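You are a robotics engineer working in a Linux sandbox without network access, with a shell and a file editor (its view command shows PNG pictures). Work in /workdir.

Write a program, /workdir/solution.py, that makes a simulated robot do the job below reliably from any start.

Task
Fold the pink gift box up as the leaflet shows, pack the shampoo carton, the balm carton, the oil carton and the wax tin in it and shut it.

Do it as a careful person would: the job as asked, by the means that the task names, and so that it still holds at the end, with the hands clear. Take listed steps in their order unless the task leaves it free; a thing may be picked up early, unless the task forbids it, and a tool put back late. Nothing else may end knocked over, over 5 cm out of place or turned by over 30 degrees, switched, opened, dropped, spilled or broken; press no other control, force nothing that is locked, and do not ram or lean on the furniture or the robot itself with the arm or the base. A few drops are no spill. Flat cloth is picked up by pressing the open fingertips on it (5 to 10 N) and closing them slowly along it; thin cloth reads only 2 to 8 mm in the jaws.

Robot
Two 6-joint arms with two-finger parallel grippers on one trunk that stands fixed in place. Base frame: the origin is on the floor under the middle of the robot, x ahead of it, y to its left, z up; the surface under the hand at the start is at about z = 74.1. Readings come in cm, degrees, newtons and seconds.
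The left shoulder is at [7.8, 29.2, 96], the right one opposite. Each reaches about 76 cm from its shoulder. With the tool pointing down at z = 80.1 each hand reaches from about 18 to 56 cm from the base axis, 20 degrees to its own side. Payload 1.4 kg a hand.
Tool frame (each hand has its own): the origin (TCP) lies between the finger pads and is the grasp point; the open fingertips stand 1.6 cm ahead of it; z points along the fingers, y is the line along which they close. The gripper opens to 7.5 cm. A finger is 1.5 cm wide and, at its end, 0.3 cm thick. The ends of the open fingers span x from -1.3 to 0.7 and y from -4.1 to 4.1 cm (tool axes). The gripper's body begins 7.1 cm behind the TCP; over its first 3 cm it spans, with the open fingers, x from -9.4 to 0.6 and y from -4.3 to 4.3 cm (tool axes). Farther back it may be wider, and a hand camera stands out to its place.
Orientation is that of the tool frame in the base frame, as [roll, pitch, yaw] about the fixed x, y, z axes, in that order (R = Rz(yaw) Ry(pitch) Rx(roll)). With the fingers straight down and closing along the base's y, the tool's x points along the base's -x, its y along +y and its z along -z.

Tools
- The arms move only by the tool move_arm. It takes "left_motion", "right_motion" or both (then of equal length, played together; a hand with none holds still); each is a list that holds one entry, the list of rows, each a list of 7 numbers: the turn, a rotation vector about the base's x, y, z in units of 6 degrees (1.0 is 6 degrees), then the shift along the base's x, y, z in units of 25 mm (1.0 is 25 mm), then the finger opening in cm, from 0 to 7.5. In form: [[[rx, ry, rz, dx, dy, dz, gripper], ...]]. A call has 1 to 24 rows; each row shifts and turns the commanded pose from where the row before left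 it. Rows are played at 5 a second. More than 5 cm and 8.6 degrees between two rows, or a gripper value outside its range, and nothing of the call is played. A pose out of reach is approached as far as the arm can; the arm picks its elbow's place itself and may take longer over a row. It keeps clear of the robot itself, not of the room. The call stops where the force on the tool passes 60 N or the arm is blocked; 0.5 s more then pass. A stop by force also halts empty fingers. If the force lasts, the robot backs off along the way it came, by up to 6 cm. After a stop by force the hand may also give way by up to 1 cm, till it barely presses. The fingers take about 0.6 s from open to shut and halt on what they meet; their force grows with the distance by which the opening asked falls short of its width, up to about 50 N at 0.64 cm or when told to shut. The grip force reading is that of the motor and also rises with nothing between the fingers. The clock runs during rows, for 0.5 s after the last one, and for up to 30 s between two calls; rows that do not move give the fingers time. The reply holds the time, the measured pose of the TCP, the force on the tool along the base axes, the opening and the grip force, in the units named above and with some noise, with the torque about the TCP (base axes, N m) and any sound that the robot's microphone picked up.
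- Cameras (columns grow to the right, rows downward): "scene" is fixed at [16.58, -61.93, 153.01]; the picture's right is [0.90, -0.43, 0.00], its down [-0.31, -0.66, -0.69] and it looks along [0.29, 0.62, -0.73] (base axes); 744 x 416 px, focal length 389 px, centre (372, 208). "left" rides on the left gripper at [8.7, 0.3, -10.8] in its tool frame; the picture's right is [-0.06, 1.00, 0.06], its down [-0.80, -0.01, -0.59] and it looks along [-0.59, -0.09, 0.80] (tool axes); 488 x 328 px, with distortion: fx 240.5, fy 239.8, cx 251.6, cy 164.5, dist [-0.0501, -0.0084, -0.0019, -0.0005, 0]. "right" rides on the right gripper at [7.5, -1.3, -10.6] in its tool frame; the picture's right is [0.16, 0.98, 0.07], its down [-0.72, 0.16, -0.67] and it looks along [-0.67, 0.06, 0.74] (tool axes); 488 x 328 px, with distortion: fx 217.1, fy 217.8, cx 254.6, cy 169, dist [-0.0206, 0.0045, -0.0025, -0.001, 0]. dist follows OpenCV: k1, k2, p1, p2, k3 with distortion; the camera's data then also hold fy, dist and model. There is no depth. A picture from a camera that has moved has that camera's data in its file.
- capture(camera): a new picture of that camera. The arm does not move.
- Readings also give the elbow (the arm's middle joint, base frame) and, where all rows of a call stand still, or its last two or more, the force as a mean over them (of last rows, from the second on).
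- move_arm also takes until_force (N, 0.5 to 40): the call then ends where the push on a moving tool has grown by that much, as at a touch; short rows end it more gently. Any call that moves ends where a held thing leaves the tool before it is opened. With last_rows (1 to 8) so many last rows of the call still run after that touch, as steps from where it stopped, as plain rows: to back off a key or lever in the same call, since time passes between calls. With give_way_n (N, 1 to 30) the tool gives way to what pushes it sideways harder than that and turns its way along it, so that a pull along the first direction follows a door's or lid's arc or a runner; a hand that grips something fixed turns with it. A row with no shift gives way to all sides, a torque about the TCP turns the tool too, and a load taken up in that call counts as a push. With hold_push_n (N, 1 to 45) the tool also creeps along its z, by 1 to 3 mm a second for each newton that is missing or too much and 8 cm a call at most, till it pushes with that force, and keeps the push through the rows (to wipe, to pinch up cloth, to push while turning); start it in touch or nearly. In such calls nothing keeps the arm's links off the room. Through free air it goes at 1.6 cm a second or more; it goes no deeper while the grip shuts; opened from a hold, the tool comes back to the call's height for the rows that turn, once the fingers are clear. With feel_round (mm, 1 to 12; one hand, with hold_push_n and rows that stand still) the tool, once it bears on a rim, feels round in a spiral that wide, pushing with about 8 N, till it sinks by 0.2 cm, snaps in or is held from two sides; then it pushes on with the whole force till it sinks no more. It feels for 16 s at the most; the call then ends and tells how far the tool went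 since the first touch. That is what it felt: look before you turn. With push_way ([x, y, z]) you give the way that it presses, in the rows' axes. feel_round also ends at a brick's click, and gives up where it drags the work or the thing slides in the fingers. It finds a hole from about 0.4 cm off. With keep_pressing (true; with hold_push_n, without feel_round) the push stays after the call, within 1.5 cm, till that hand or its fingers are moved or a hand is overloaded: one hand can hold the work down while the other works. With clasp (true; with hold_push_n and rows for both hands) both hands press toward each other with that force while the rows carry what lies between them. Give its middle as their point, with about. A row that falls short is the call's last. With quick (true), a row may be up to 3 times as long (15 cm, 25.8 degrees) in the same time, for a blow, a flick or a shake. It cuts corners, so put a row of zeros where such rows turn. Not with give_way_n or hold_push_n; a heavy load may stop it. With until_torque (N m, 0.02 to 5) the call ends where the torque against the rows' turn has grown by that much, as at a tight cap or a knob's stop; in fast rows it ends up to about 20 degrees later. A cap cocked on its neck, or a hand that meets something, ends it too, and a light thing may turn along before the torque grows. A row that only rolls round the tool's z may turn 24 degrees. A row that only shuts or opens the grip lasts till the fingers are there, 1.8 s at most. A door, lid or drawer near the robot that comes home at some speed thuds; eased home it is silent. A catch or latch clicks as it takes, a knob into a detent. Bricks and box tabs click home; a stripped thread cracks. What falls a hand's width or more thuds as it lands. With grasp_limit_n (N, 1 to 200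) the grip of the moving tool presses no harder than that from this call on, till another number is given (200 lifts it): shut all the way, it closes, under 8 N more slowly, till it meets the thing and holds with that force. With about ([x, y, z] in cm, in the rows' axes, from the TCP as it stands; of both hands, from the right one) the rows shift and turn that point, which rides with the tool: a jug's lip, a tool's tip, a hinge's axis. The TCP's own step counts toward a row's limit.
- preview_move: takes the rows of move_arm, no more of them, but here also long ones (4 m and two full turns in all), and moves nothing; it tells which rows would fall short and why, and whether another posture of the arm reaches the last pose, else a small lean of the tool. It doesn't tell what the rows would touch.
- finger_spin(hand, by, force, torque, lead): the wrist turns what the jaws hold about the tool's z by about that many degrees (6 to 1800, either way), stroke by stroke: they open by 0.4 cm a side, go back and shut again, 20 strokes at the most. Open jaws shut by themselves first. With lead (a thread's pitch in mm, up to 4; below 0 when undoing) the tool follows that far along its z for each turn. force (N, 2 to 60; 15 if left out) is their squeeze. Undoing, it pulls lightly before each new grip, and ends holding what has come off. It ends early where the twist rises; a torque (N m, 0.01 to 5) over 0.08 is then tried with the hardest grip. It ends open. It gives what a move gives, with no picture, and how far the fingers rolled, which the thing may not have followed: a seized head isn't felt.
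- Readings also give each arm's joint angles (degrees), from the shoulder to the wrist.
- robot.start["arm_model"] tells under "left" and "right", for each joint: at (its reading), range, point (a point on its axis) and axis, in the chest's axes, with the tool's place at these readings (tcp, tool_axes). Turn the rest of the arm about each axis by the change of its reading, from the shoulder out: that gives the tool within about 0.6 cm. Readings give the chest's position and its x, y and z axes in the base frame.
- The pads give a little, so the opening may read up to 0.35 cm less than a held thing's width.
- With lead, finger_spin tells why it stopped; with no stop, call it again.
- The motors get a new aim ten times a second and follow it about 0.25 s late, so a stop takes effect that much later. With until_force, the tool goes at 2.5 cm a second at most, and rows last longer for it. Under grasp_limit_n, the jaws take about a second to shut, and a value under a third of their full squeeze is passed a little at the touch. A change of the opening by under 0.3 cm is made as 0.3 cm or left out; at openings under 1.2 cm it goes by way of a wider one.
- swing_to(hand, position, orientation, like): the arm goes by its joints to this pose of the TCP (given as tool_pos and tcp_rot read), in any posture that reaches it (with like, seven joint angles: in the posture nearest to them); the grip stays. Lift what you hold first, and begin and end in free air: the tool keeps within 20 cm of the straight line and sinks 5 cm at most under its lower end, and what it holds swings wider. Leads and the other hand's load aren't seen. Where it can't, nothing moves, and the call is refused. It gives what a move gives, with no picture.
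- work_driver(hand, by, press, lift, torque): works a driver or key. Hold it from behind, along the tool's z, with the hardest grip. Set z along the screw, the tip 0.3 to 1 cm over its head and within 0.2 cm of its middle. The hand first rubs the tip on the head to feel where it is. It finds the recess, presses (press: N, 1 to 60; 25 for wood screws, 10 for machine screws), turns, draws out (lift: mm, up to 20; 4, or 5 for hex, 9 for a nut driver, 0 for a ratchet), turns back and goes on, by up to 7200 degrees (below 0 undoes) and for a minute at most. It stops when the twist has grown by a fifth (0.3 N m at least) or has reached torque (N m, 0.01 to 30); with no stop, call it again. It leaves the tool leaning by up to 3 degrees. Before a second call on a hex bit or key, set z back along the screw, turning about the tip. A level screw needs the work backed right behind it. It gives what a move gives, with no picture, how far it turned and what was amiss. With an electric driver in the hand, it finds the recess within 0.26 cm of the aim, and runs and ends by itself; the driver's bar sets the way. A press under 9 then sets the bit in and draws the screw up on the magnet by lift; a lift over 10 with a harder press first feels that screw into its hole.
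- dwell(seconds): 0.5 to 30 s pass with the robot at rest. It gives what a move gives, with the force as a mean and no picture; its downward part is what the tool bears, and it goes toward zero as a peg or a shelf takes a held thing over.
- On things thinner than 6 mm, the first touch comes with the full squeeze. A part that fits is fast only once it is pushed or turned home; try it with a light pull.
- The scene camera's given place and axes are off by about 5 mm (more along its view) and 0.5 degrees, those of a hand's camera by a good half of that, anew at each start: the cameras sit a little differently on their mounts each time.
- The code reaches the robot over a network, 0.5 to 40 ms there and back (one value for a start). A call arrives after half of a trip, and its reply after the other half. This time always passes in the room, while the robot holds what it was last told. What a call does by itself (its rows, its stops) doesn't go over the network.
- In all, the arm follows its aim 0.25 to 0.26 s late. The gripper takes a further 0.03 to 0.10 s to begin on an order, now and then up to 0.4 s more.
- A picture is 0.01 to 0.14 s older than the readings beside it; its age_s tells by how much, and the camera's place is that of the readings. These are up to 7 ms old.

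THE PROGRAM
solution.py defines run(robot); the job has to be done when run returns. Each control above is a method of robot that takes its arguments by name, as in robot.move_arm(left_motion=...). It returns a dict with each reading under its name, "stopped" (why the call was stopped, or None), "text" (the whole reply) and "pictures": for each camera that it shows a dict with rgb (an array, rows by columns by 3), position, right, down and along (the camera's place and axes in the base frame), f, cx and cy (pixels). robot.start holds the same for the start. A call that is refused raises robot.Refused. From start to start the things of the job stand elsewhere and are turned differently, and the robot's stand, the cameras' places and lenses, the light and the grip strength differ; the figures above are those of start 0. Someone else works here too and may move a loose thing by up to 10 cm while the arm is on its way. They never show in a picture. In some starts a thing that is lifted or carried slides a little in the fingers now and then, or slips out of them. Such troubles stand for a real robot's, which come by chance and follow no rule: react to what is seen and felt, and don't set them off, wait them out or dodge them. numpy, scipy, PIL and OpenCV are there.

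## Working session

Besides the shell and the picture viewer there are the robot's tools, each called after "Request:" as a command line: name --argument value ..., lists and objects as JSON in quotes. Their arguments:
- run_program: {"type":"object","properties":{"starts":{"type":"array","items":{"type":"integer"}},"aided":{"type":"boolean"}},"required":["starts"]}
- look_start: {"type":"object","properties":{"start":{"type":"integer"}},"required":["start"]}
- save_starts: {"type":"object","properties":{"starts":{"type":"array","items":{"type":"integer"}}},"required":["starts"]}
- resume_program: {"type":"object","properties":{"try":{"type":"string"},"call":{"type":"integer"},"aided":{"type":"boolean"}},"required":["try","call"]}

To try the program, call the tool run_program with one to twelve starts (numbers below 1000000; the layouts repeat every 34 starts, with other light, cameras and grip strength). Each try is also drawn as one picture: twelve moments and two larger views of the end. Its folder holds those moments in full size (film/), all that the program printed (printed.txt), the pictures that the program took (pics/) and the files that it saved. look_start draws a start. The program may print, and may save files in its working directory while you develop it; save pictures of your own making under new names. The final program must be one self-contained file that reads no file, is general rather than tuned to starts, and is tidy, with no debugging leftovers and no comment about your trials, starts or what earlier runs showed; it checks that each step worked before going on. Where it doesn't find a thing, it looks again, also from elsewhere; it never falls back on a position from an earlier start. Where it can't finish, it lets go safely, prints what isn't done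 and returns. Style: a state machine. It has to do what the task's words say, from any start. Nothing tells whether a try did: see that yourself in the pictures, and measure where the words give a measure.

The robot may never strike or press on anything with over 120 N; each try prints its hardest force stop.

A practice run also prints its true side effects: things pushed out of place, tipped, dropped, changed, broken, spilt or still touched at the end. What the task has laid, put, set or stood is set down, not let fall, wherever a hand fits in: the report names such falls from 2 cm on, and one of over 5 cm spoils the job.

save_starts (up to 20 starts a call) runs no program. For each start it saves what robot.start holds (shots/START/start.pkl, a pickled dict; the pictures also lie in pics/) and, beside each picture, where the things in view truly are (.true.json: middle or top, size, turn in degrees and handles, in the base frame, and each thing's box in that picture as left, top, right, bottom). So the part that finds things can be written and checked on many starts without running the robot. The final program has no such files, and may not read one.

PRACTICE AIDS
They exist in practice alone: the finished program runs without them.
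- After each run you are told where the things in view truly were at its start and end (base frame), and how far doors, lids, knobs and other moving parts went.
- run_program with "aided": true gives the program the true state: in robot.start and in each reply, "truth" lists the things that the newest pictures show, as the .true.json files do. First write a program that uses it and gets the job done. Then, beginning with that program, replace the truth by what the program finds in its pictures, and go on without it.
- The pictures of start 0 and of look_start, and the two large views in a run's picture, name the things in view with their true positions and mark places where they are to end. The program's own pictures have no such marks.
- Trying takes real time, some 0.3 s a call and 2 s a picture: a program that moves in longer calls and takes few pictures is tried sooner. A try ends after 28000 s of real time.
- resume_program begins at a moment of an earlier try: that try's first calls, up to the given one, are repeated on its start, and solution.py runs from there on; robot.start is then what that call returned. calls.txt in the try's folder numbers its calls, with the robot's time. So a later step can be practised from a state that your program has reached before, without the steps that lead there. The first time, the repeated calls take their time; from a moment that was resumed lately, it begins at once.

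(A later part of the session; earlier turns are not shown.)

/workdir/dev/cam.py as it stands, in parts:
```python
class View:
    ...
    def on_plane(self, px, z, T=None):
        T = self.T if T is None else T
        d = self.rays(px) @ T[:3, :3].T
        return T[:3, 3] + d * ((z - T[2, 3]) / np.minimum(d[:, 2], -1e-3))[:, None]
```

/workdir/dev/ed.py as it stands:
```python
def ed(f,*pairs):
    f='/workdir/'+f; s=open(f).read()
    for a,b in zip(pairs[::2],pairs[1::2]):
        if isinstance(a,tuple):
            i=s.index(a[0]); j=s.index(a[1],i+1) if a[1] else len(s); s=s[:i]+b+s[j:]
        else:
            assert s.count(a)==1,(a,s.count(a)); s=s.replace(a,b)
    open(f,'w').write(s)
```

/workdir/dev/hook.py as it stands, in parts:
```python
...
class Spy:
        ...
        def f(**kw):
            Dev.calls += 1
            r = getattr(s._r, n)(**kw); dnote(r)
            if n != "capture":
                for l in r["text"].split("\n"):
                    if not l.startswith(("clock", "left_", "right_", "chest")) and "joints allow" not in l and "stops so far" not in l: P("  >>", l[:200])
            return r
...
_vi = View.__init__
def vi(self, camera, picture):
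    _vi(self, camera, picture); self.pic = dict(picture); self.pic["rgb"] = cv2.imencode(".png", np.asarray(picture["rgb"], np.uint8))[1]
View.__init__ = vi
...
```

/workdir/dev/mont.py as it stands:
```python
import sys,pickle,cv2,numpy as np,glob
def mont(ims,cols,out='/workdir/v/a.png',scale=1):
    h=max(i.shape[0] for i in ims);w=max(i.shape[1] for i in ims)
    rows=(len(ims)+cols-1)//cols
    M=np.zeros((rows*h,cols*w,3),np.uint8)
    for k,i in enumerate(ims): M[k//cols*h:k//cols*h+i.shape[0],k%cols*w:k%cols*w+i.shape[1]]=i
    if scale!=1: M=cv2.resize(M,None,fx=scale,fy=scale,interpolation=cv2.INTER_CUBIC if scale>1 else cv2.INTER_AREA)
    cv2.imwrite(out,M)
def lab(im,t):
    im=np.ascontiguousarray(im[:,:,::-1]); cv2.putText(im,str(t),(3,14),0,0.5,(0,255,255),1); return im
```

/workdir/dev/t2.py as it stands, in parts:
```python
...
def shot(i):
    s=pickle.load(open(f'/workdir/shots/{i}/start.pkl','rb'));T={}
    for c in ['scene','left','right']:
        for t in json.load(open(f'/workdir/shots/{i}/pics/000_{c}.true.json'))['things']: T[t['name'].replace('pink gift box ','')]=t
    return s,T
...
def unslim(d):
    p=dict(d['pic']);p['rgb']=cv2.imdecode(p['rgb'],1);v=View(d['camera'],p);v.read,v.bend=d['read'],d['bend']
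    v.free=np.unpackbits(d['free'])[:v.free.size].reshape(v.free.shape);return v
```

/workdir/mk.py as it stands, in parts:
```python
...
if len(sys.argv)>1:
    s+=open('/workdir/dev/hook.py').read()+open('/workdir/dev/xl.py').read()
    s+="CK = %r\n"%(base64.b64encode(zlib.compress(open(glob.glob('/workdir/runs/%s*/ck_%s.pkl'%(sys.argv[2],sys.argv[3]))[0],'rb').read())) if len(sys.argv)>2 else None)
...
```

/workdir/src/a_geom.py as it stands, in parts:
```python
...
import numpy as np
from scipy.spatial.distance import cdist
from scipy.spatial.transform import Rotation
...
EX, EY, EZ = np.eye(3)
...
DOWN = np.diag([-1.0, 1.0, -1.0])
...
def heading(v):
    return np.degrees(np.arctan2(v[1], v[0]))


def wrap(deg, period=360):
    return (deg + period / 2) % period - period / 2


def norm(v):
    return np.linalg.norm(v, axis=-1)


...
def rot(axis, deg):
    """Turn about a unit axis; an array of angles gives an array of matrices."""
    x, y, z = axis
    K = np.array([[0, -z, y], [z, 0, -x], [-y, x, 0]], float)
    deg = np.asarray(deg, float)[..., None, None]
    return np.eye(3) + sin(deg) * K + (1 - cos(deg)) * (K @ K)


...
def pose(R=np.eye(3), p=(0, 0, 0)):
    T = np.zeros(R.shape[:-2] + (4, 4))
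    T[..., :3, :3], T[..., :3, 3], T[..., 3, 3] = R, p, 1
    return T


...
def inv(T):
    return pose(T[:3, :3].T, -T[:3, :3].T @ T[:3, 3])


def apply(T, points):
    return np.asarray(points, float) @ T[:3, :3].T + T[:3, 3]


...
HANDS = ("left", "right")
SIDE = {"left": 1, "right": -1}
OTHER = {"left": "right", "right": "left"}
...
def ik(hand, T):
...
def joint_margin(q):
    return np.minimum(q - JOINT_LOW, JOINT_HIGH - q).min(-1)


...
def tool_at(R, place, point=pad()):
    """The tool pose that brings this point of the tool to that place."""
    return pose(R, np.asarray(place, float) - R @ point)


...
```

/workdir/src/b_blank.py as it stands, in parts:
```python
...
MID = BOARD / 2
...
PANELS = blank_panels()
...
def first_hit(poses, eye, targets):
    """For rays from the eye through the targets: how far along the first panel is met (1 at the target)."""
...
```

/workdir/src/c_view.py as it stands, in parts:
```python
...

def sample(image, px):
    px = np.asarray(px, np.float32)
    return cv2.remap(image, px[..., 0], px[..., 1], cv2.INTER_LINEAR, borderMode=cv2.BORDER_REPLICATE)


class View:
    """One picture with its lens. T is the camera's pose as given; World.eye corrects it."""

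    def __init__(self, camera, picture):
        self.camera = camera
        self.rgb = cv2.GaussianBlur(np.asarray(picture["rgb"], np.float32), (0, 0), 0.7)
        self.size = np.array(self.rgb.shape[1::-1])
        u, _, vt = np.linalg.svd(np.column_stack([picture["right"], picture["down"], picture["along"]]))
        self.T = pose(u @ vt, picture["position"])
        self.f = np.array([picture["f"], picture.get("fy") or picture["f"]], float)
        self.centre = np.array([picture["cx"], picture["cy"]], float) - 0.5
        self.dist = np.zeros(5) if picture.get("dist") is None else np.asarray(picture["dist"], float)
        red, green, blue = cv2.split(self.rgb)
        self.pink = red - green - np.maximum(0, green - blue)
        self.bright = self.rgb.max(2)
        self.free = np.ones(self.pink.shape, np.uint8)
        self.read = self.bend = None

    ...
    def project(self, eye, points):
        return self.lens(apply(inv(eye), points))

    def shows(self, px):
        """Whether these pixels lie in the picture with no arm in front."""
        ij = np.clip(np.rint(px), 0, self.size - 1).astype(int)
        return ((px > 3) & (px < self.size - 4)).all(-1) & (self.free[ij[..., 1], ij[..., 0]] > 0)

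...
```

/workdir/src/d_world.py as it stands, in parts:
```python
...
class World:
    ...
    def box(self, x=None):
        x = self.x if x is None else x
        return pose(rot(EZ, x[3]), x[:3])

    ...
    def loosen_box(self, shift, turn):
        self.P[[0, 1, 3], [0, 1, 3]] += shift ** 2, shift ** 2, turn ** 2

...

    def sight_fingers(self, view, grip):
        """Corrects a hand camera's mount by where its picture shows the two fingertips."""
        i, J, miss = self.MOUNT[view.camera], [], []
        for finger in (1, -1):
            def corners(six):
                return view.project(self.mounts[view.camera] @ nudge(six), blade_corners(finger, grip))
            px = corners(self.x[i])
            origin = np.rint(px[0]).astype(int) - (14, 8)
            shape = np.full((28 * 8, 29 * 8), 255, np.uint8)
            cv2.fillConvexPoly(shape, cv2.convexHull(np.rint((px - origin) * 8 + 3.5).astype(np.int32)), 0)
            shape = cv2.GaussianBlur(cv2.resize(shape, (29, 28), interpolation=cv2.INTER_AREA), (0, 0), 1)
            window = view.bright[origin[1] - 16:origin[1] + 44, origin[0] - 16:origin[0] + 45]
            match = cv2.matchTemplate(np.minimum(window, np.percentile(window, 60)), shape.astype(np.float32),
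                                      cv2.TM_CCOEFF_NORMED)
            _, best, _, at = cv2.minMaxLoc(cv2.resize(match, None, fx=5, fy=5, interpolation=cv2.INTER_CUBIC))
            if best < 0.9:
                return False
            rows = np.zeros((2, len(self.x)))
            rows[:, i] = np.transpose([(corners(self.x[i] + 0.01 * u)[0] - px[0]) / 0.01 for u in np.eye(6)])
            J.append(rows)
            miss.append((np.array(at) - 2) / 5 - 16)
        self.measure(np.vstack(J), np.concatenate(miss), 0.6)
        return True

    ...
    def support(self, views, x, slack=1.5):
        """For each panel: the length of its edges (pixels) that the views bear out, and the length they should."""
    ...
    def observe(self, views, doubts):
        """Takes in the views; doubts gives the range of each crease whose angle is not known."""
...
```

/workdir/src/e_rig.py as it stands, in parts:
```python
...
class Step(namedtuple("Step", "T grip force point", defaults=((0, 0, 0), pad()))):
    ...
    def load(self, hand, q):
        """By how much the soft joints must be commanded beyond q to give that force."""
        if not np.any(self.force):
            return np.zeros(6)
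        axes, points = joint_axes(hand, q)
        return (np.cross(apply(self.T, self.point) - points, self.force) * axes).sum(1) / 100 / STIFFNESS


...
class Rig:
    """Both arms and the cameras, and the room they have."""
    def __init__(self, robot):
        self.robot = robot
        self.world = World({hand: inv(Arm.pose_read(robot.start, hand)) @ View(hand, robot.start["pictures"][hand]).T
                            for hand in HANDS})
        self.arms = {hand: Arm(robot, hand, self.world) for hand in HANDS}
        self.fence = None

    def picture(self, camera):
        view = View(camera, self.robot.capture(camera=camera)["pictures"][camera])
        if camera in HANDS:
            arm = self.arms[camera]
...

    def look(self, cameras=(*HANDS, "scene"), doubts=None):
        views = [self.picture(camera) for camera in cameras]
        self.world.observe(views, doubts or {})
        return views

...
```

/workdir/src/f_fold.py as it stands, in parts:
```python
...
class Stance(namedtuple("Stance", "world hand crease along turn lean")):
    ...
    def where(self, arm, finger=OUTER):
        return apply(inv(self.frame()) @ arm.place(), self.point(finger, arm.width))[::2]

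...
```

View /workdir/v/a.png

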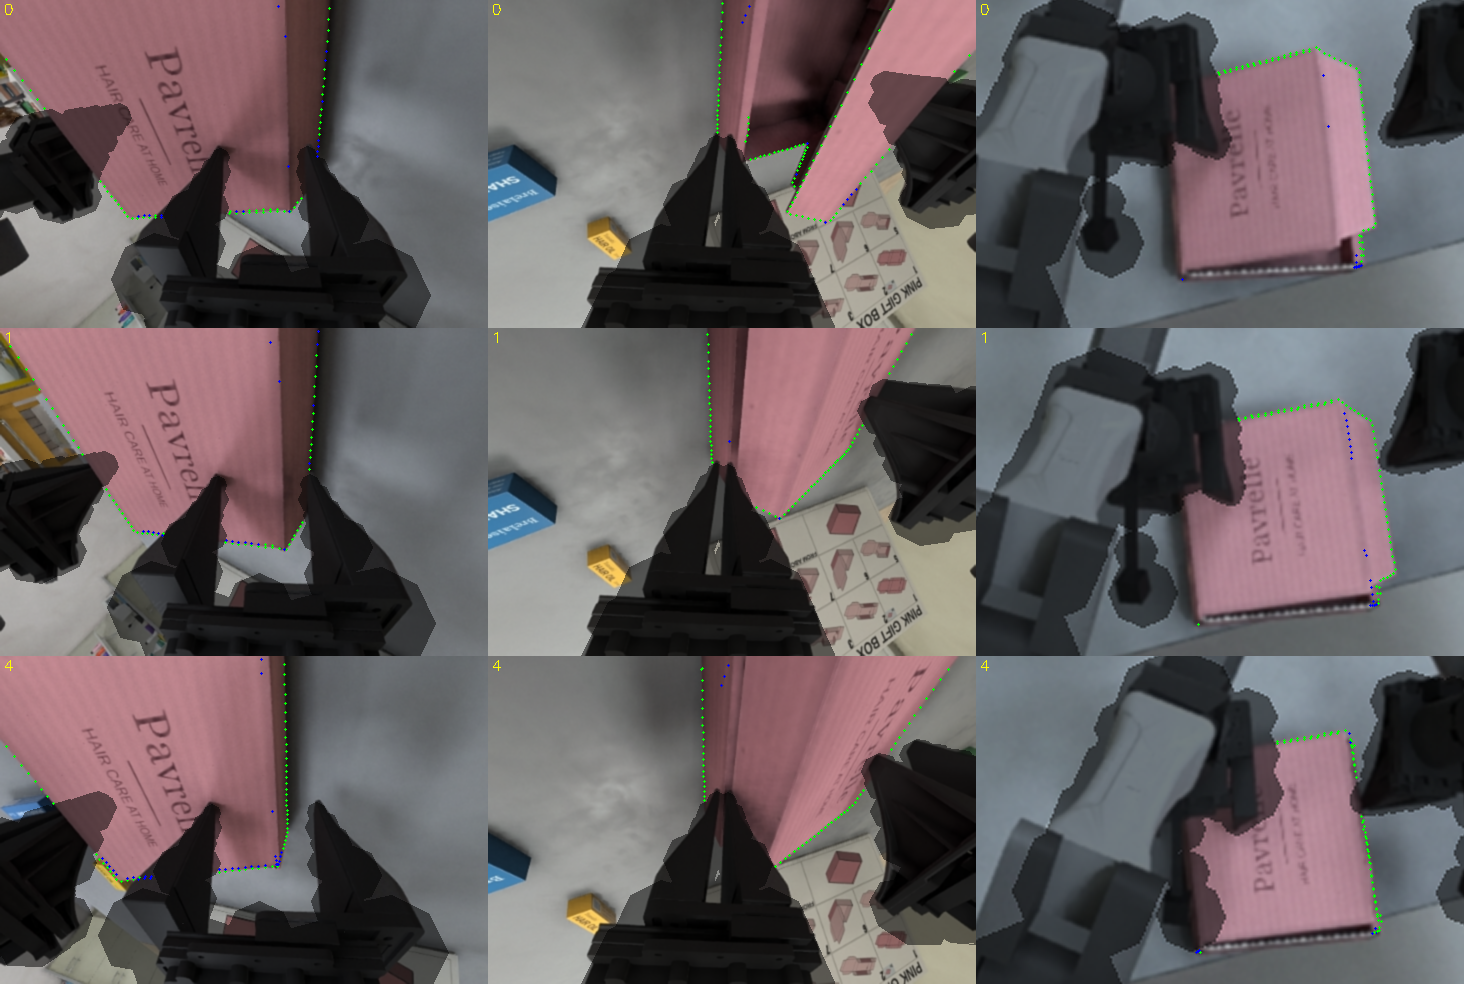

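```bash
cd /workdir && python3 - <<'E'
exec(open('dev/t2.py').read())
G=['shampoo carton','balm carton','oil carton','wax tin'];crops={g:[] for g in G};st={g:[] for g in G+['pink gift box']};far=[]
for i in range(37):
    s,T=shot(i)
    for c in ['left','right','scene']:
        for t in json.load(open(f'shots/{i}/pics/000_{c}.true.json'))['things']:
            if t['name'] in st and 'box' in t:
                l,tp,r,b=np.maximum(t['box'],0).tolist();im=np.asarray(s['pictures'][c]['rgb'],np.uint8)
                if im[tp:b+1,l:r+1].size==0: continue
                hsv=cv2.cvtColor(im[tp:b+1,l:r+1],cv2.COLOR_RGB2HSV_FULL).reshape(-1,3).astype(float);ch=hsv[:,1]*hsv[:,2]/255
                k=ch>=np.percentile(ch,70)
                if (r-l)*(b-tp)>500 and np.median(ch[k])>30: st[t['name']].append([np.median((hsv[k,0]*360/256+60)%360-60),*np.median(hsv[k,1:],0)])
                if t['name'] in G:
                    m=max(r-l,b-tp)//2+8;cr=cv2.getRectSubPix(im,(2*m,2*m),((l+r)/2,(tp+b)/2));crops[t['name']].append(((r-l)*(b-tp),lab(cv2.resize(cr,(140,140),interpolation=cv2.INTER_CUBIC),f'{i}{c[0]}')))
    if i<34:
        row=[]
        for g in G:
            if g not in T: row.append('   ?     ');continue
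            p=np.array(T[g]['centre'][:2]);d=p-(6,30*np.sign(p[1]));row.append('%s%3.0f/%3.0f%s'%('LR'[int(p[1]<0)],norm(d),wrap(T[g]['yaw']-heading(d),180),'*' if not any(t['name']==g and 'box' in t for t in json.load(open(f'shots/{i}/pics/000_scene.true.json'))['things']) else ' '))
        far.append('%2d '%i+' '.join(row))
for a,b in zip(far[:17],far[17:]):print(a,' | ',b)
for g,v in st.items(): print(g,np.percentile(v,[0,5,50,95,100],axis=0).T.round().tolist())
mont([c for g in G for _,c in sorted(crops[g],key=lambda a:-a[0])[:20:2]],10)
for lean in (0,10,20,30,40):
    for z in (75.4,83):
        print(lean,z,max(d for d in np.arange(30,80,.5) if joint_margin(ik('left',tool_at(DOWN@rot(EY,-lean),(6+d,30,z))))>2),end='; ')
E
```

```text
 0 R 26/ 89  L 49/-29  R 37/ 90  L 24/-38   |  17 L 44/-23  L 34/ 84  R 29/ -8  R 24/ 80 
 1 R 41/ 22  R 43/ -8* L 50/ 21  L 30/-83   |  18 R 28/-13  L 49/ 12  R 34/ 49  L 21/-10 
 2 R 40/ 89  L 43/-33  R 26/-71  L 28/ -9*  |  19 R 40/ -5  R 31/ 38  L 33/ 77* L 34/-23 
 3 R 47/ 66  R 34/ 90  L 41/-61  L 60/-26   |  20 R 26/  7  L 32/-63  R 40/-45  L 19/-55 
 4 R 27/-79  L 44/ 19  R 39/ 20  L 37/-21   |  21 R 30/-42  L 44/ 83  R 45/-61  L 28/-29 
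 5 R 41/-52  L 54/-35* R 27/ 46  L 30/-63*  |  22 L 43/ 56  R 50/-70  R 35/ 89* L 31/-39 
 6 L 39/ 24  R 33/ 67  R 53/-11* R 36/-76   |  23 R 38/-84  L 38/ 44* R 48/-22  L 36/ 29 
 7 L 46/-74  R 30/ -9  R 46/ 13* L 26/ 34   |  24 L 38/-33  R 57/  8  R 35/ 19  L 54/ 77*
 8 R 63/ 68  R 47/ -4  L 51/-81  L 65/  7   |  25 R 50/ 82  R 24/ 69  L 44/ 33* L 32/ 45 
 9 R 51/ 40  R 34/-40  L 46/-73  L 37/  3   |  26 L 54/-29  R 41/-55  R 44/-21  L 32/-57 
10 L 54/-40  R 45/  1  R 36/ 45  L 28/-30   |  27 L 48/-14  R 46/-79  R 55/-29  L 44/-72 
11 R 31/ 61  R 49/-42  L 27/ 15  L 25/ 78   |  28 L 30/-44  R 36/-71* R 41/ 26* L 26/ -3 
12 L 47/-25  R 36/-34  R 46/-36  L 63/ 47   |  29 R 41/-26  L 44/ 31  R 28/ 81  L 41/  1*
13 L 38/-68  R 35/-40  R 46/-37  L 58/-88   |  30 R 49/ 20  R 32/ 10  L 34/-17  L 44/-52 
14 R 32/-80  L 48/ 13  R 46/ -4* L 42/-22   |  31 R 44/-72  R 58/ 60  L 40/ 11  L 47/ 87 
15 L 42/  8  R 56/ 77  R 26/-72  L 21/ 33   |  32 L 46/-62  L 22/  1  R 53/ 24* R 37/ -2*
16 R 41/ 24* R 50/ 85  L 33/ 64  L 36/-51   |  33 R 55/-62  R 35/-53  L 50/-17  L 34/ 63 
shampoo carton [[1.0, 201.0, 208.0, 214.0, 221.0], [60.0, 109.0, 156.0, 188.0, 196.0], [94.0, 115.0, 166.0, 211.0, 234.0]]
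balm carton [[103.0, 111.0, 131.0, 143.0, 152.0], [49.0, 65.0, 84.0, 101.0, 113.0], [101.0, 115.0, 154.0, 193.0, 204.0]]
oil carton [[32.0, 34.0, 41.0, 49.0, 51.0], [49.0, 123.0, 172.0, 192.0, 199.0], [119.0, 159.0, 209.0, 245.0, 253.0]]
wax tin [[-8.0, -6.0, 2.0, 8.0, 10.0], [120.0, 153.0, 182.0, 209.0, 210.0], [99.0, 133.0, 166.0, 203.0, 217.0]]
pink gift box [[-45.0, -39.0, -15.0, 2.0, 8.0], [46.0, 51.0, 68.0, 84.0, 88.0], [155.0, 172.0, 205.0, 241.0, 252.0]]
0 75.4 48.0; 0 83 46.5; 10 75.4 52.5; 10 83 51.0; 20 75.4 57.0; 20 83 55.5; 30 75.4 61.5; 30 83 60.0; 40 75.4 65.5; 40 83 64.5; 
```

View /workdir/v/a.png

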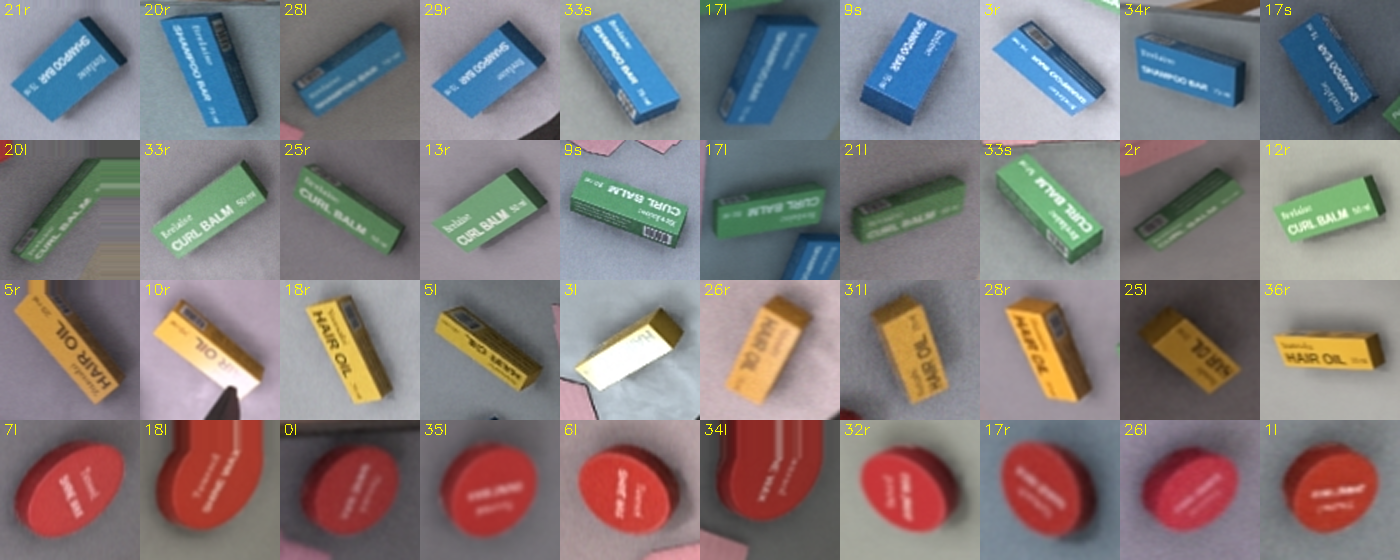

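```bash
cd /workdir && python3 - <<'E'
exec(open('dev/ed.py').read())
ed('src/a_geom.py','from scipy.spatial.distance','from scipy.optimize import least_squares\nfrom scipy.spatial.distance')
ed('src/c_view.py',
'def __init__(self, camera, picture):','def __init__(self, camera, picture, gains=1):',
'np.asarray(picture["rgb"], np.float32), (0, 0), 0.7)','np.float32(np.asarray(picture["rgb"], float) * gains), (0, 0), 0.7)',
'''    def shows(self''','''    def on_plane(self, eye, px, z):
        """Where the rays through these pixels meet a level plane."""
        lens = np.array([(self.f[0], 0, self.centre[0]), (0, self.f[1], self.centre[1]), (0, 0, 1)])
        flat = cv2.undistortPoints(np.asarray(px, float).reshape(-1, 1, 2), lens, self.dist)[:, 0]
        rays = flat @ eye[:3, :2].T + eye[:3, 2]
        return eye[:3, 3] + rays * (z - eye[2, 3]) / np.minimum(rays[:, 2:], -0.05)

    def tinted(self, tint):
        """Mask of the pixels that have this tint."""
        hue, saturation, value = cv2.split(cv2.cvtColor(self.rgb, cv2.COLOR_RGB2HSV))
        return np.uint8((abs(wrap(hue - tint.hue)) < tint.spread) & (saturation > tint.palest)
                        & (saturation < tint.deepest) & (saturation * value > 9))

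    def table_pixels(self, eye, z):
        """For each cell of the table's grid: its pixel, and whether the picture shows it."""
        cells = GRID + z * EZ
        px = self.project(eye, cells)
        return px, self.shows(px) & (apply(inv(eye), cells)[..., 2] > 3)

    def grey_gains(self, eye, z):
        """The gains of red, green and blue that make the table grey."""
        px, seen = self.table_pixels(eye, z)
        colours = sample(self.rgb, px)[seen & (abs(GRID[..., 0] - 46) < 17) & (abs(GRID[..., 1]) < 45)] + 1
        colours = colours[colours[:, 1] > 0.6 * np.median(colours[:, 1])]
        grey = np.median(colours[np.argsort(colours[:, 0] / colours[:, 1])[len(colours) // 10:len(colours) // 3]], 0)
        return grey.mean() / grey

    def shows(self''',
'''def sample(''','''Tint = namedtuple("Tint", "hue spread palest deepest")
PINK = Tint(-12, 28, 0.15, 0.6)
CELL = 0.5
GRID = np.stack(np.meshgrid(np.arange(0, 95, CELL), np.arange(-65, 65, CELL), [0.0]), -1)[:, :, 0]


def sample(''')
ed('src/d_world.py',
'''    def sight_fingers''','''    def find_box(self, views, yaws):
        """Puts the box where its shape best covers the pink in the views; tells how well it does (1 at best)."""
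        maps, best = [], (-np.inf,)
        for view in views:
            px, seen = view.table_pixels(self.eye(view), self.x[2])
            maps.append(np.float32(seen * (2.0 * sample(view.tinted(PINK), px) - 1)))
        share = 1 / np.maximum(np.sum(np.abs(maps), 0), 1)
        for yaw in yaws:
            poses, score = self.poses(np.r_[self.x[:3], yaw, self.x[4:]]), 0
            for view, evidence in zip(views, maps):
                eye, shape = self.eye(view)[:3, 3] - self.x[:3], np.zeros((145, 145), np.float32)
                for name, T in poses.items():
                    rays = apply(T, np.insert(PANELS[name].outline, 2, MID, 1)) - self.x[:3] - eye
                    shadow = eye[:2] - rays[:, :2] * eye[2] / np.minimum(rays[:, 2:], -1)
                    cv2.fillPoly(shape, [np.rint(shadow / CELL + 72).astype(np.int32)], 1)
                rim = cv2.dilate(shape, np.ones((9, 9))) - shape
                score = score + cv2.filter2D(evidence * share, -1, 0.5 * (shape / shape.sum() - rim / rim.sum()),
                                             borderType=cv2.BORDER_CONSTANT)
            best = max(best, (score.max(), *GRID.reshape(-1, 3)[score.argmax(), :2], yaw))
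        self.x[[0, 1, 3]] = best[1:]
        self.loosen_box(1.5, 4)
        return best[0]

    def sight_fingers''')
open('src/d_x_goods.py','w').write('''

# ---------------------------------------------------------------- the goods

TIN = "wax tin"
KINDS = {   # tint and usual size
    "balm carton": (Tint(130, 38, 0.17, 1.1), (10.7, 3.65, 2.2)),
    "shampoo carton": (Tint(208, 24, 0.33, 1.1), (10.1, 4.4, 2.2)),
    "oil carton": (Tint(42, 16, 0.35, 1.1), (8.0, 2.6, 2.2)),
    TIN: (Tint(2, 16, 0.52, 1.1), (5.3, 5.3, 2.2)),
}
COMPASS = rot(EZ, np.arange(0, 360, 10))[:, :2, 0]


class Good(namedtuple("Good", "name T size")):
    """A carton or the tin; T is the pose of the middle of its foot."""

    def block(self):
        return self.T, self.size * (-0.5, -0.5, 0), self.size * (0.5, 0.5, 1)

    def corners(self):
        foot = COMPASS[::2] if self.name == TIN else np.array([(1, 1), (-1, 1), (-1, -1), (1, -1)])
        return apply(self.T, np.vstack([np.insert(foot / 2, 2, z, 1) for z in (0, 1)]) * self.size)

    def place(self):
        return self.T[:3, 3]

    def moved(self, T):
        return self._replace(T=T @ self.T)


def blobs(view, name):
    """Outlines of the patches that have this good's tint."""
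    mask = cv2.morphologyEx(view.tinted(KINDS[name][0]), cv2.MORPH_OPEN, np.ones((3, 3))) * view.free
    mask = cv2.morphologyEx(mask, cv2.MORPH_CLOSE, np.ones((7, 7)))
    hulls = [cv2.convexHull(contour) for contour in cv2.findContours(mask, cv2.RETR_EXTERNAL, cv2.CHAIN_APPROX_SIMPLE)[0]]
    return [np.float32(hull[:, 0]) for hull in hulls if cv2.contourArea(hull) > 60]


def fit_good(view, eye, blob, guess, poses, resize):
    """The good near the guess whose outline matches the blob, and how much the two overlap (1 at best)."""
    extent = (blob @ COMPASS.T).max(0) + 0.8

    def varied(v):
        stretch = v[[3, 3, 5]] if guess.name == TIN else v[3:]
        return Good(guess.name, guess.T @ pose(rot(EZ, 10 * v[2]), (*v[:2], 0)), guess.size * (1 + resize * stretch))

    def misses(v, clear):
        reach = view.project(eye, varied(v).corners()) @ COMPASS.T
        miss = extent - reach.max(0)
        short = np.sqrt(np.log1p(miss ** 2 / 4)) * clear[reach.argmax(0)]
        return np.r_[np.where(miss > 0, 2 * np.arcsinh(miss / 4), -short), 0.1 * v[:3], v[3:]]

    def visible(points):
        return view.shows(view.project(eye, points)) & (first_hit(poses, eye[:3, 3], points) > 0.97)

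    v, clear = np.zeros(6), np.full(len(guess.corners()), 0.5)
    for _ in range(3):
        v = least_squares(misses, v, args=(clear,), max_nfev=15).x
        clear = visible(varied(v).corners())
    good = varied(v)
    inside = apply(good.T, (np.mgrid[-0.45:0.45:8j, -0.4:0.4:4j, 1:2].reshape(3, -1).T * good.size))
    hull = cv2.convexHull(np.float32(view.project(eye, good.corners())))
    common = cv2.intersectConvexConvex(hull, blob)[0]
    due = cv2.contourArea(hull) * max(visible(inside).mean(), 0.5)
    return good, min(common / max(due + cv2.contourArea(blob) - common, 1), 1) - 0.03 * norm(v[3:])


def spot_good(view, eye, name, poses, z):
    """All that looks like this good, lying at this height, with how well it does."""
    size = np.array(KINDS[name][1])
    for blob in blobs(view, name):
        middle, sides, turn = cv2.minAreaRect(np.float32(view.on_plane(eye, blob, z + 1.5)[:, :2]))
        if 12 < middle[0] < 82 and abs(middle[1]) < 68 and 0.3 < np.prod(sides) / np.prod(size[:2]) < 3.5:
            T = pose(rot(EZ, turn + 90 * (sides[1] > sides[0])), (*middle, z))
            yield fit_good(view, eye, blob, Good(name, T, size), poses, 0.05)
''')
ed('src/e_rig.py',
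'''        self.fence = None

    def picture(self, camera):
        view = View(camera, self.robot.capture(camera=camera)["pictures"][camera])
''','''        self.fence, self.gains = None, dict.fromkeys(CAMERAS, 1)
        for camera in CAMERAS:
            view = self.view_of(camera, robot.start)
            self.gains[camera] = view.grey_gains(self.world.eye(view), self.world.x[2])

    def picture(self, camera):
        return self.view_of(camera, self.robot.capture(camera=camera))

    def view_of(self, camera, reply):
        view = View(camera, reply["pictures"][camera], self.gains[camera])
''','cameras=(*HANDS, "scene")','cameras=CAMERAS')
ed('src/a_geom.py','SIDE = {','CAMERAS = (*HANDS, "scene")\nSIDE = {')
ed('dev/hook.py','def vi(self, camera, picture):\n    _vi(self, camera, picture); self.pic = dict(picture);','def vi(self, camera, picture, gains=1):\n    _vi(self, camera, picture, gains); self.pic = dict(picture, gains=gains);')
ed('dev/t2.py',"v=View(d['camera'],p)","v=View(d['camera'],p,p.get('gains',1))")
E
mv src/d_x_goods.py src/e_goods.py
cat > dev/t3.py <<'E'
exec(open('dev/t2.py').read())
class R: pass
for i in range(37):
    s,T=shot(i);R.start=s;r=Rig(R);W=r.world;V=[r.view_of(c,s) for c in CAMERAS];t=time.time()
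    q=W.find_box(V,np.arange(-180,180,4));b=T['pink gift box'];e=W.x[[0,1,3]]-[*b['centre'][:2],b['yaw']];t1=time.time()-t
    W.observe(V,{});h,d=W.support(V,W.x);o=''
    for n in KINDS:
        o+=' |'
        for v in V:
            for g,sc in spot_good(v,W.eye(v),n,W.poses(),W.x[2]):
                err=norm(g.place()[:2]-T[n]['centre'][:2])
                if err<5: o+=' %s%.0f'%(v.camera[0],100*sc)+('' if err<2 and (n==TIN or abs(wrap(heading(g.T[:,0])-T[n]['yaw'],180))<10) else '(%.0f,%.0f)'%(err,wrap(heading(g.T[:,0])-T[n]['yaw'],180)))
                elif sc>0.55: o+=' FALSE-%s%.0f'%(v.camera[0],100*sc)
    print(i,'%.2f'%q,e.round().astype(int),(W.x[:4]-[*b['centre'][:2],b['foot_top_z'][0],b['yaw']]).round(1),'%.2f'%(h.sum()/d.sum()),o)
print(t1,time.time()-t)
E
python3 dev/t3.py | sed 's/  */ /g; s/\[ /[/g'
```

```text
0 0.66 [0 0 -3] [-1. -0. -0.2 0.5] 0.93 | l100 r89 s86 | r92 s93 | l92 r91 FALSE-r68 FALSE-r94 s91 | l88 s76
1 0.79 [0 0 -1] [-0.2 0.2 -0.2 -0.3] 0.92 | r95 | l93 s51(3,77) | l90 FALSE-r67 s83 | l87 s82
2 0.75 [-1 1 -3] [0.5 -0.3 0.2 -0. ] 0.93 | l85 r84 s93 | l96 r81 s95 | FALSE-l93 l90 r95 s90 | l88
3 0.87 [0 1 1] [-0.5 0.1 0.6 0.3] 0.93 | r90 s70(1,10) | r88 s69 | l30 r100 s60 | r80 s81
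4 0.87 [0 0 0] [-0.2 0.2 -0.3 0.1] 0.95 | r94(0,12) s90 | r96 s31(4,26) | s85 | l97
5 0.80 [0 -1 -2] [0.2 -0.3 -0.2 -0.6] 0.94 | r56(4,72) | l95 r93 s93 | l91 FALSE-l56 r92 s93 | l86
6 0.74 [0 -2 0] [0.3 -0.1 -0. 0.3] 0.93 | r83 s83 | l87 r99 s71 | l89 r99 | l86 r87 s77
7 0.78 [-1 0 3] [0.1 0.1 0.4 -0.3] 0.91 | r95 s100 | l97 r100 s92 | l86 | l90 s80
8 0.78 [1 1 0] [-0.5 -0.1 -0. -0.2] 0.92 | l93 r99 s85 | l87 r62(4,82) s83 | FALSE-l78 r89 s92 | r76 s55
9 0.80 [0 0 2] [-0.6 0.1 0.1 0.5] 0.92 | l93 r94 s97 | l79 r86 s90 | l92 FALSE-l63 FALSE-r70 s97 | l78 s66
10 0.74 [0 0 1] [0.3 -0.4 0.1 -0.3] 0.89 | r86 s77 | l52(2,88) s72 | l88(3,-82) FALSE-l61 r77 FALSE-s66 s89 | l84
11 0.75 [0 2 2] [0.2 -0.2 0.2 -0.6] 0.94 | l93 s90 | l28 r89 s88 | l94 s86 | s77
12 0.85 [0 0 1] [-0.3 0.1 0.2 0.2] 0.95 | r91 s84 | r30(4,-73) s96 | r75 s78 | r78 s84
13 0.80 [0 1 0] [0. -0.1 0.1 -0.1] 0.92 | r95 s95 | r91 | s85 | l75 r81 s73
14 0.68 [0 1 1] [0. -0.3 -0.1 -0.4] 0.92 | l100 r90 s89 | r94 | l90 FALSE-r60 | l89 s88
15 0.86 [0 0 -1] [-0.5 -0.1 0.2 0.4] 0.91 | l79 r32(4,-61) s83 | l94 | r56 s92 | s81
16 0.87 [0 0 2] [-0.1 -0. 0.1 -0.2] 0.94 | l33(3,67) r77 | l71(3,77) r94 | l93 FALSE-l62 FALSE-r66 s91 | l86 s85
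17 0.75 [0 0 0] [-0. 0.1 -0.3 -0.8] 0.93 | l96 s52 | l93 s93 | r91 FALSE-r57 s91 | r83 s70
18 0.72 [0 -1 -4] [-0.8 -0.3 0.1 -0.6] 0.92 | | r93 s88 | r93 FALSE-r67 s89 | l97 s67
19 0.74 [0 0 1] [0.2 -0.5 -0.1 -1.2] 0.89 | r88 s88 | r69 s89 | l33 FALSE-s58 | l82
20 0.69 [2 0 -2] [0.1 -0.4 -0.1 -0.6] 0.93 | l98 s37(3,-77) | r96 s91 | r90 s91 | s48
21 0.89 [-1 1 1] [0.5 -0. 0.5 0. ] 0.93 | l96 s86 | r95 s90 | r91 FALSE-r69 s89 | l90 s76
22 0.69 [0 0 1] [-0.5 0.2 0.2 0.9] 0.93 | l80 r17(3,34) s87 | r93 s94 | FALSE-l60 FALSE-r98 r92 | l87 r62 s88
23 0.88 [0 0 2] [0.3 -0.5 -0. -0.5] 0.94 | l97 | l92 r88 s93 | l83 r87 FALSE-r98 s89 | l83 r99
24 0.78 [-1 0 0] [-0.3 0.1 -0.1 0.3] 0.90 | l76(1,-12) s83 | l88 r39(4,-75) s27(3,-36) | r81 s87 FALSE-s62 | l45 r77
25 0.84 [1 0 4] [0. -0. -0. -0.] 0.91 | r87 s87 | l92 s94 | l86 r99 | l91 r83
26 0.77 [0 0 2] [0.3 -0.3 0.1 -0.1] 0.90 | r94 s91 | l41 r81(1,32) s42(4,83) | r95 s89 | l79
27 0.73 [3 0 0] [0.9 0.4 0.4 0.5] 0.93 | r85 s83 | l96 s100 | r89 FALSE-r60 s90 | s84
28 0.88 [0 0 -1] [0.6 -0.2 -0.1 0.2] 0.93 | r93 | l90 s94 | r93 | l100 s88
29 0.81 [0 0 -1] [-0.2 0.4 0.6 0. ] 0.77 | l96 s68 | r89 s84 | r90 s90 | l84 r84
30 0.91 [-1 1 0] [0.1 -0.2 0.1 0.6] 0.92 | r81 | l92 r85 s76 | l34(2,19) s89 | l84 s83
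31 0.86 [-1 0 -2] [-0.2 -0.1 0.2 0.6] 0.93 | l80 s88 | l49 r59(4,88) s86 | l88 s83 | l84 s76
32 0.87 [0 0 -1] [0.2 0.2 0.2 0.1] 0.94 | l94 s94 | l72(4,83) r47(3,-49) s91 | l83 r67(1,-13) | r84
33 0.81 [1 0 2] [-0.1 -0.1 0.1 0.7] 0.91 | r94 s95 | l29 r63(2,41) s90 | l83 | l82
34 0.76 [0 0 -3] [-0.8 -0.4 -0.4 0.2] 0.95 | l87 r85 s80 | r90 s92 | r87 s94 | l98 s83
35 0.78 [0 -2 -1] [-0.5 -0.3 -0.3 -0.1] 0.93 | r81 s82 | l79 r80 s78 | l91 FALSE-r67 s91 | l87 s78
36 0.85 [0 1 1] [0.9 0.1 -0.2 -0.2] 0.95 | l100 r85(1,10) s42(4,-57) | l98 r84 s93 | r93 s95 | l91
0.8894307613372803 1.2661962509155273
```

```bash
cd /workdir && cat > dev/t3.py <<'E'
exec(open('dev/t2.py').read())
class R: pass
ims=[]
for i in (0,2,8,9,10,19,21,22,23,24):
    s,T=shot(i);R.start=s;r=Rig(R);W=r.world;V=[r.view_of(c,s) for c in CAMERAS]
    q=W.find_box(V,np.arange(-180,180,6));W.observe(V,{});n='oil carton'
    for v in V:
        for g,sc in spot_good(v,W.eye(v),n,W.poses(),W.x[2]):
            if norm(g.place()[:2]-T[n]['centre'][:2])>5 and sc>(0.66 if v.camera!='scene' else 0.55):
                print(i,v.camera,round(sc,2),g.place().round(),apply(inv(W.box()),g.place()).round())
                ims.append(lab(cv2.getRectSubPix(np.uint8(v.rgb.clip(0,255)),(160,160),tuple(v.project(W.eye(v),g.place()).tolist())),f'{i}{v.camera[0]}'))
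mont(ims,6)
E
python3 dev/t3.py
```

```text
0 right 0.68 [22. 16. 74.] [-16.   6.   0.]
0 right 0.94 [17. 10. 74.] [-20.   1.   0.]
2 left 0.93 [ 45. -64.  75.] [-32. -56.   0.]
8 left 0.78 [27. 18. 73.] [-2. 42.  0.]
9 right 0.7 [27.  0. 74.] [-17.  23.   0.]
10 scene 0.66 [ 35. -67.  74.] [ 14. -64.   0.]
19 scene 0.58 [ 20. -49.  74.] [ 12. -54.   0.]
21 right 0.69 [24. 15. 74.] [-21.  25.   0.]
22 right 0.98 [ 48. -60.  74.] [-14.  68.   0.]
23 right 0.98 [ 51. -68.  74.] [ 16. -54.   0.]
24 scene 0.62 [26. -3. 74.] [-15.   9.   0.]
```

View /workdir/v/a.png

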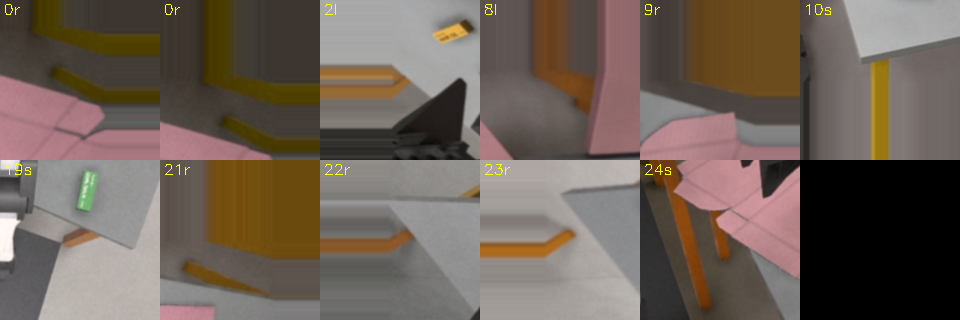

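```bash
cd /workdir && cat > dev/t3.py <<'E'
exec(open('dev/t2.py').read())
class R: pass
ims=[];rows=[];rel=[]
for i in range(34):
    s,T=shot(i);b=T['pink gift box'];B=pose(rot(EZ,wrap(b['yaw'],180)),b['centre'])
    rows.append((wrap(b['yaw'],180),i,b['centre'][:2],(B[:3,0]@B[:3,3]), (wrap(T['leaflet']['yaw']+90-b['yaw'],180),*apply(inv(B),T['leaflet']['centre'])[:2]) if 'leaflet' in T else None))
    rel+=[apply(inv(B),T[n]['centre'])[:2] for n in KINDS if n in T]
print('; '.join('%d: %.0f (%.0f,%.0f) n%.0f%s'%(i,y,*c,n,' L%.0f,%.0f,%.0f'%l if l else '') for y,i,c,n,l in sorted(rows)))
rel=np.array(rel);print(np.percentile(rel[:,0],[0,5,50,95,100]),np.percentile(abs(rel[:,1]-7),[0,5,50,95,100]))
rows.sort()
for y,i,*_ in rows[:6]+rows[-6:]+[r for r in rows[6:-6] if r[1] in (1,3,6,16,18,21,22,27,31,23,30)][:6]:
    s,T=shot(i);R.start=s;r=Rig(R);W=r.world;V=[r.view_of(c,s) for c in CAMERAS]
    q=W.find_box(V,np.arange(-180,180,6));W.observe(V,{});im=np.zeros(GRID.shape[:2]+(3,),np.uint8)
    for v in V:
        px,seen=v.table_pixels(W.eye(v),W.x[2]);im[seen]=sample(v.rgb,px).clip(0,255)[seen]
    for sg in (1,-1): cv2.circle(im,(12,130+60*sg),96,(255,255,0),1)
    ims.append(lab(im.transpose(1,0,2)[::-1,::-1],i))
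mont(ims,6)
E
python3 dev/t3.py
```

```text
19: -37 (43,1) n34; 10: -25 (49,-3) n46; 28: -15 (42,-11) n44; 23: -14 (48,-11) n50; 3: -13 (50,-14) n52; 5: -10 (40,-7) n41; 12: -9 (43,-12) n45; 14: -9 (40,-3) n40; 22: -9 (44,9) n42; 1: -7 (50,-9) n51; 7: -7 (43,-13) n44; 31: -2 (47,-1) n47; 33: -2 (45,-7) n45; 0: -1 (38,9) n38; 6: 0 (51,5) n51; 18: 0 (46,-14) n46; 15: 1 (43,1) n43; 21: 7 (47,-8) n46; 17: 8 (39,1) n39; 25: 8 (40,-5) n39; 27: 12 (50,-16) n46; 32: 13 (39,-4) n37; 9: 14 (50,-18) n44; 11: 14 (43,3) n43; 16: 18 (52,-6) n48; 30: 20 (48,-3) n44; 24: 24 (44,-4) n38; 26: 26 (43,1) n39; 2: 31 (43,1) n37; 8: 36 (54,-15) n35; 20: 38 (44,4) n37; 4: 40 (43,-16) n23; 29: 41 (41,-14) n21; 13: 48 (43,-1) n28
[-31.98 -24.66   0.93  25.85  42.29] [ 4.17 17.28 34.01 47.15 51.91]
```

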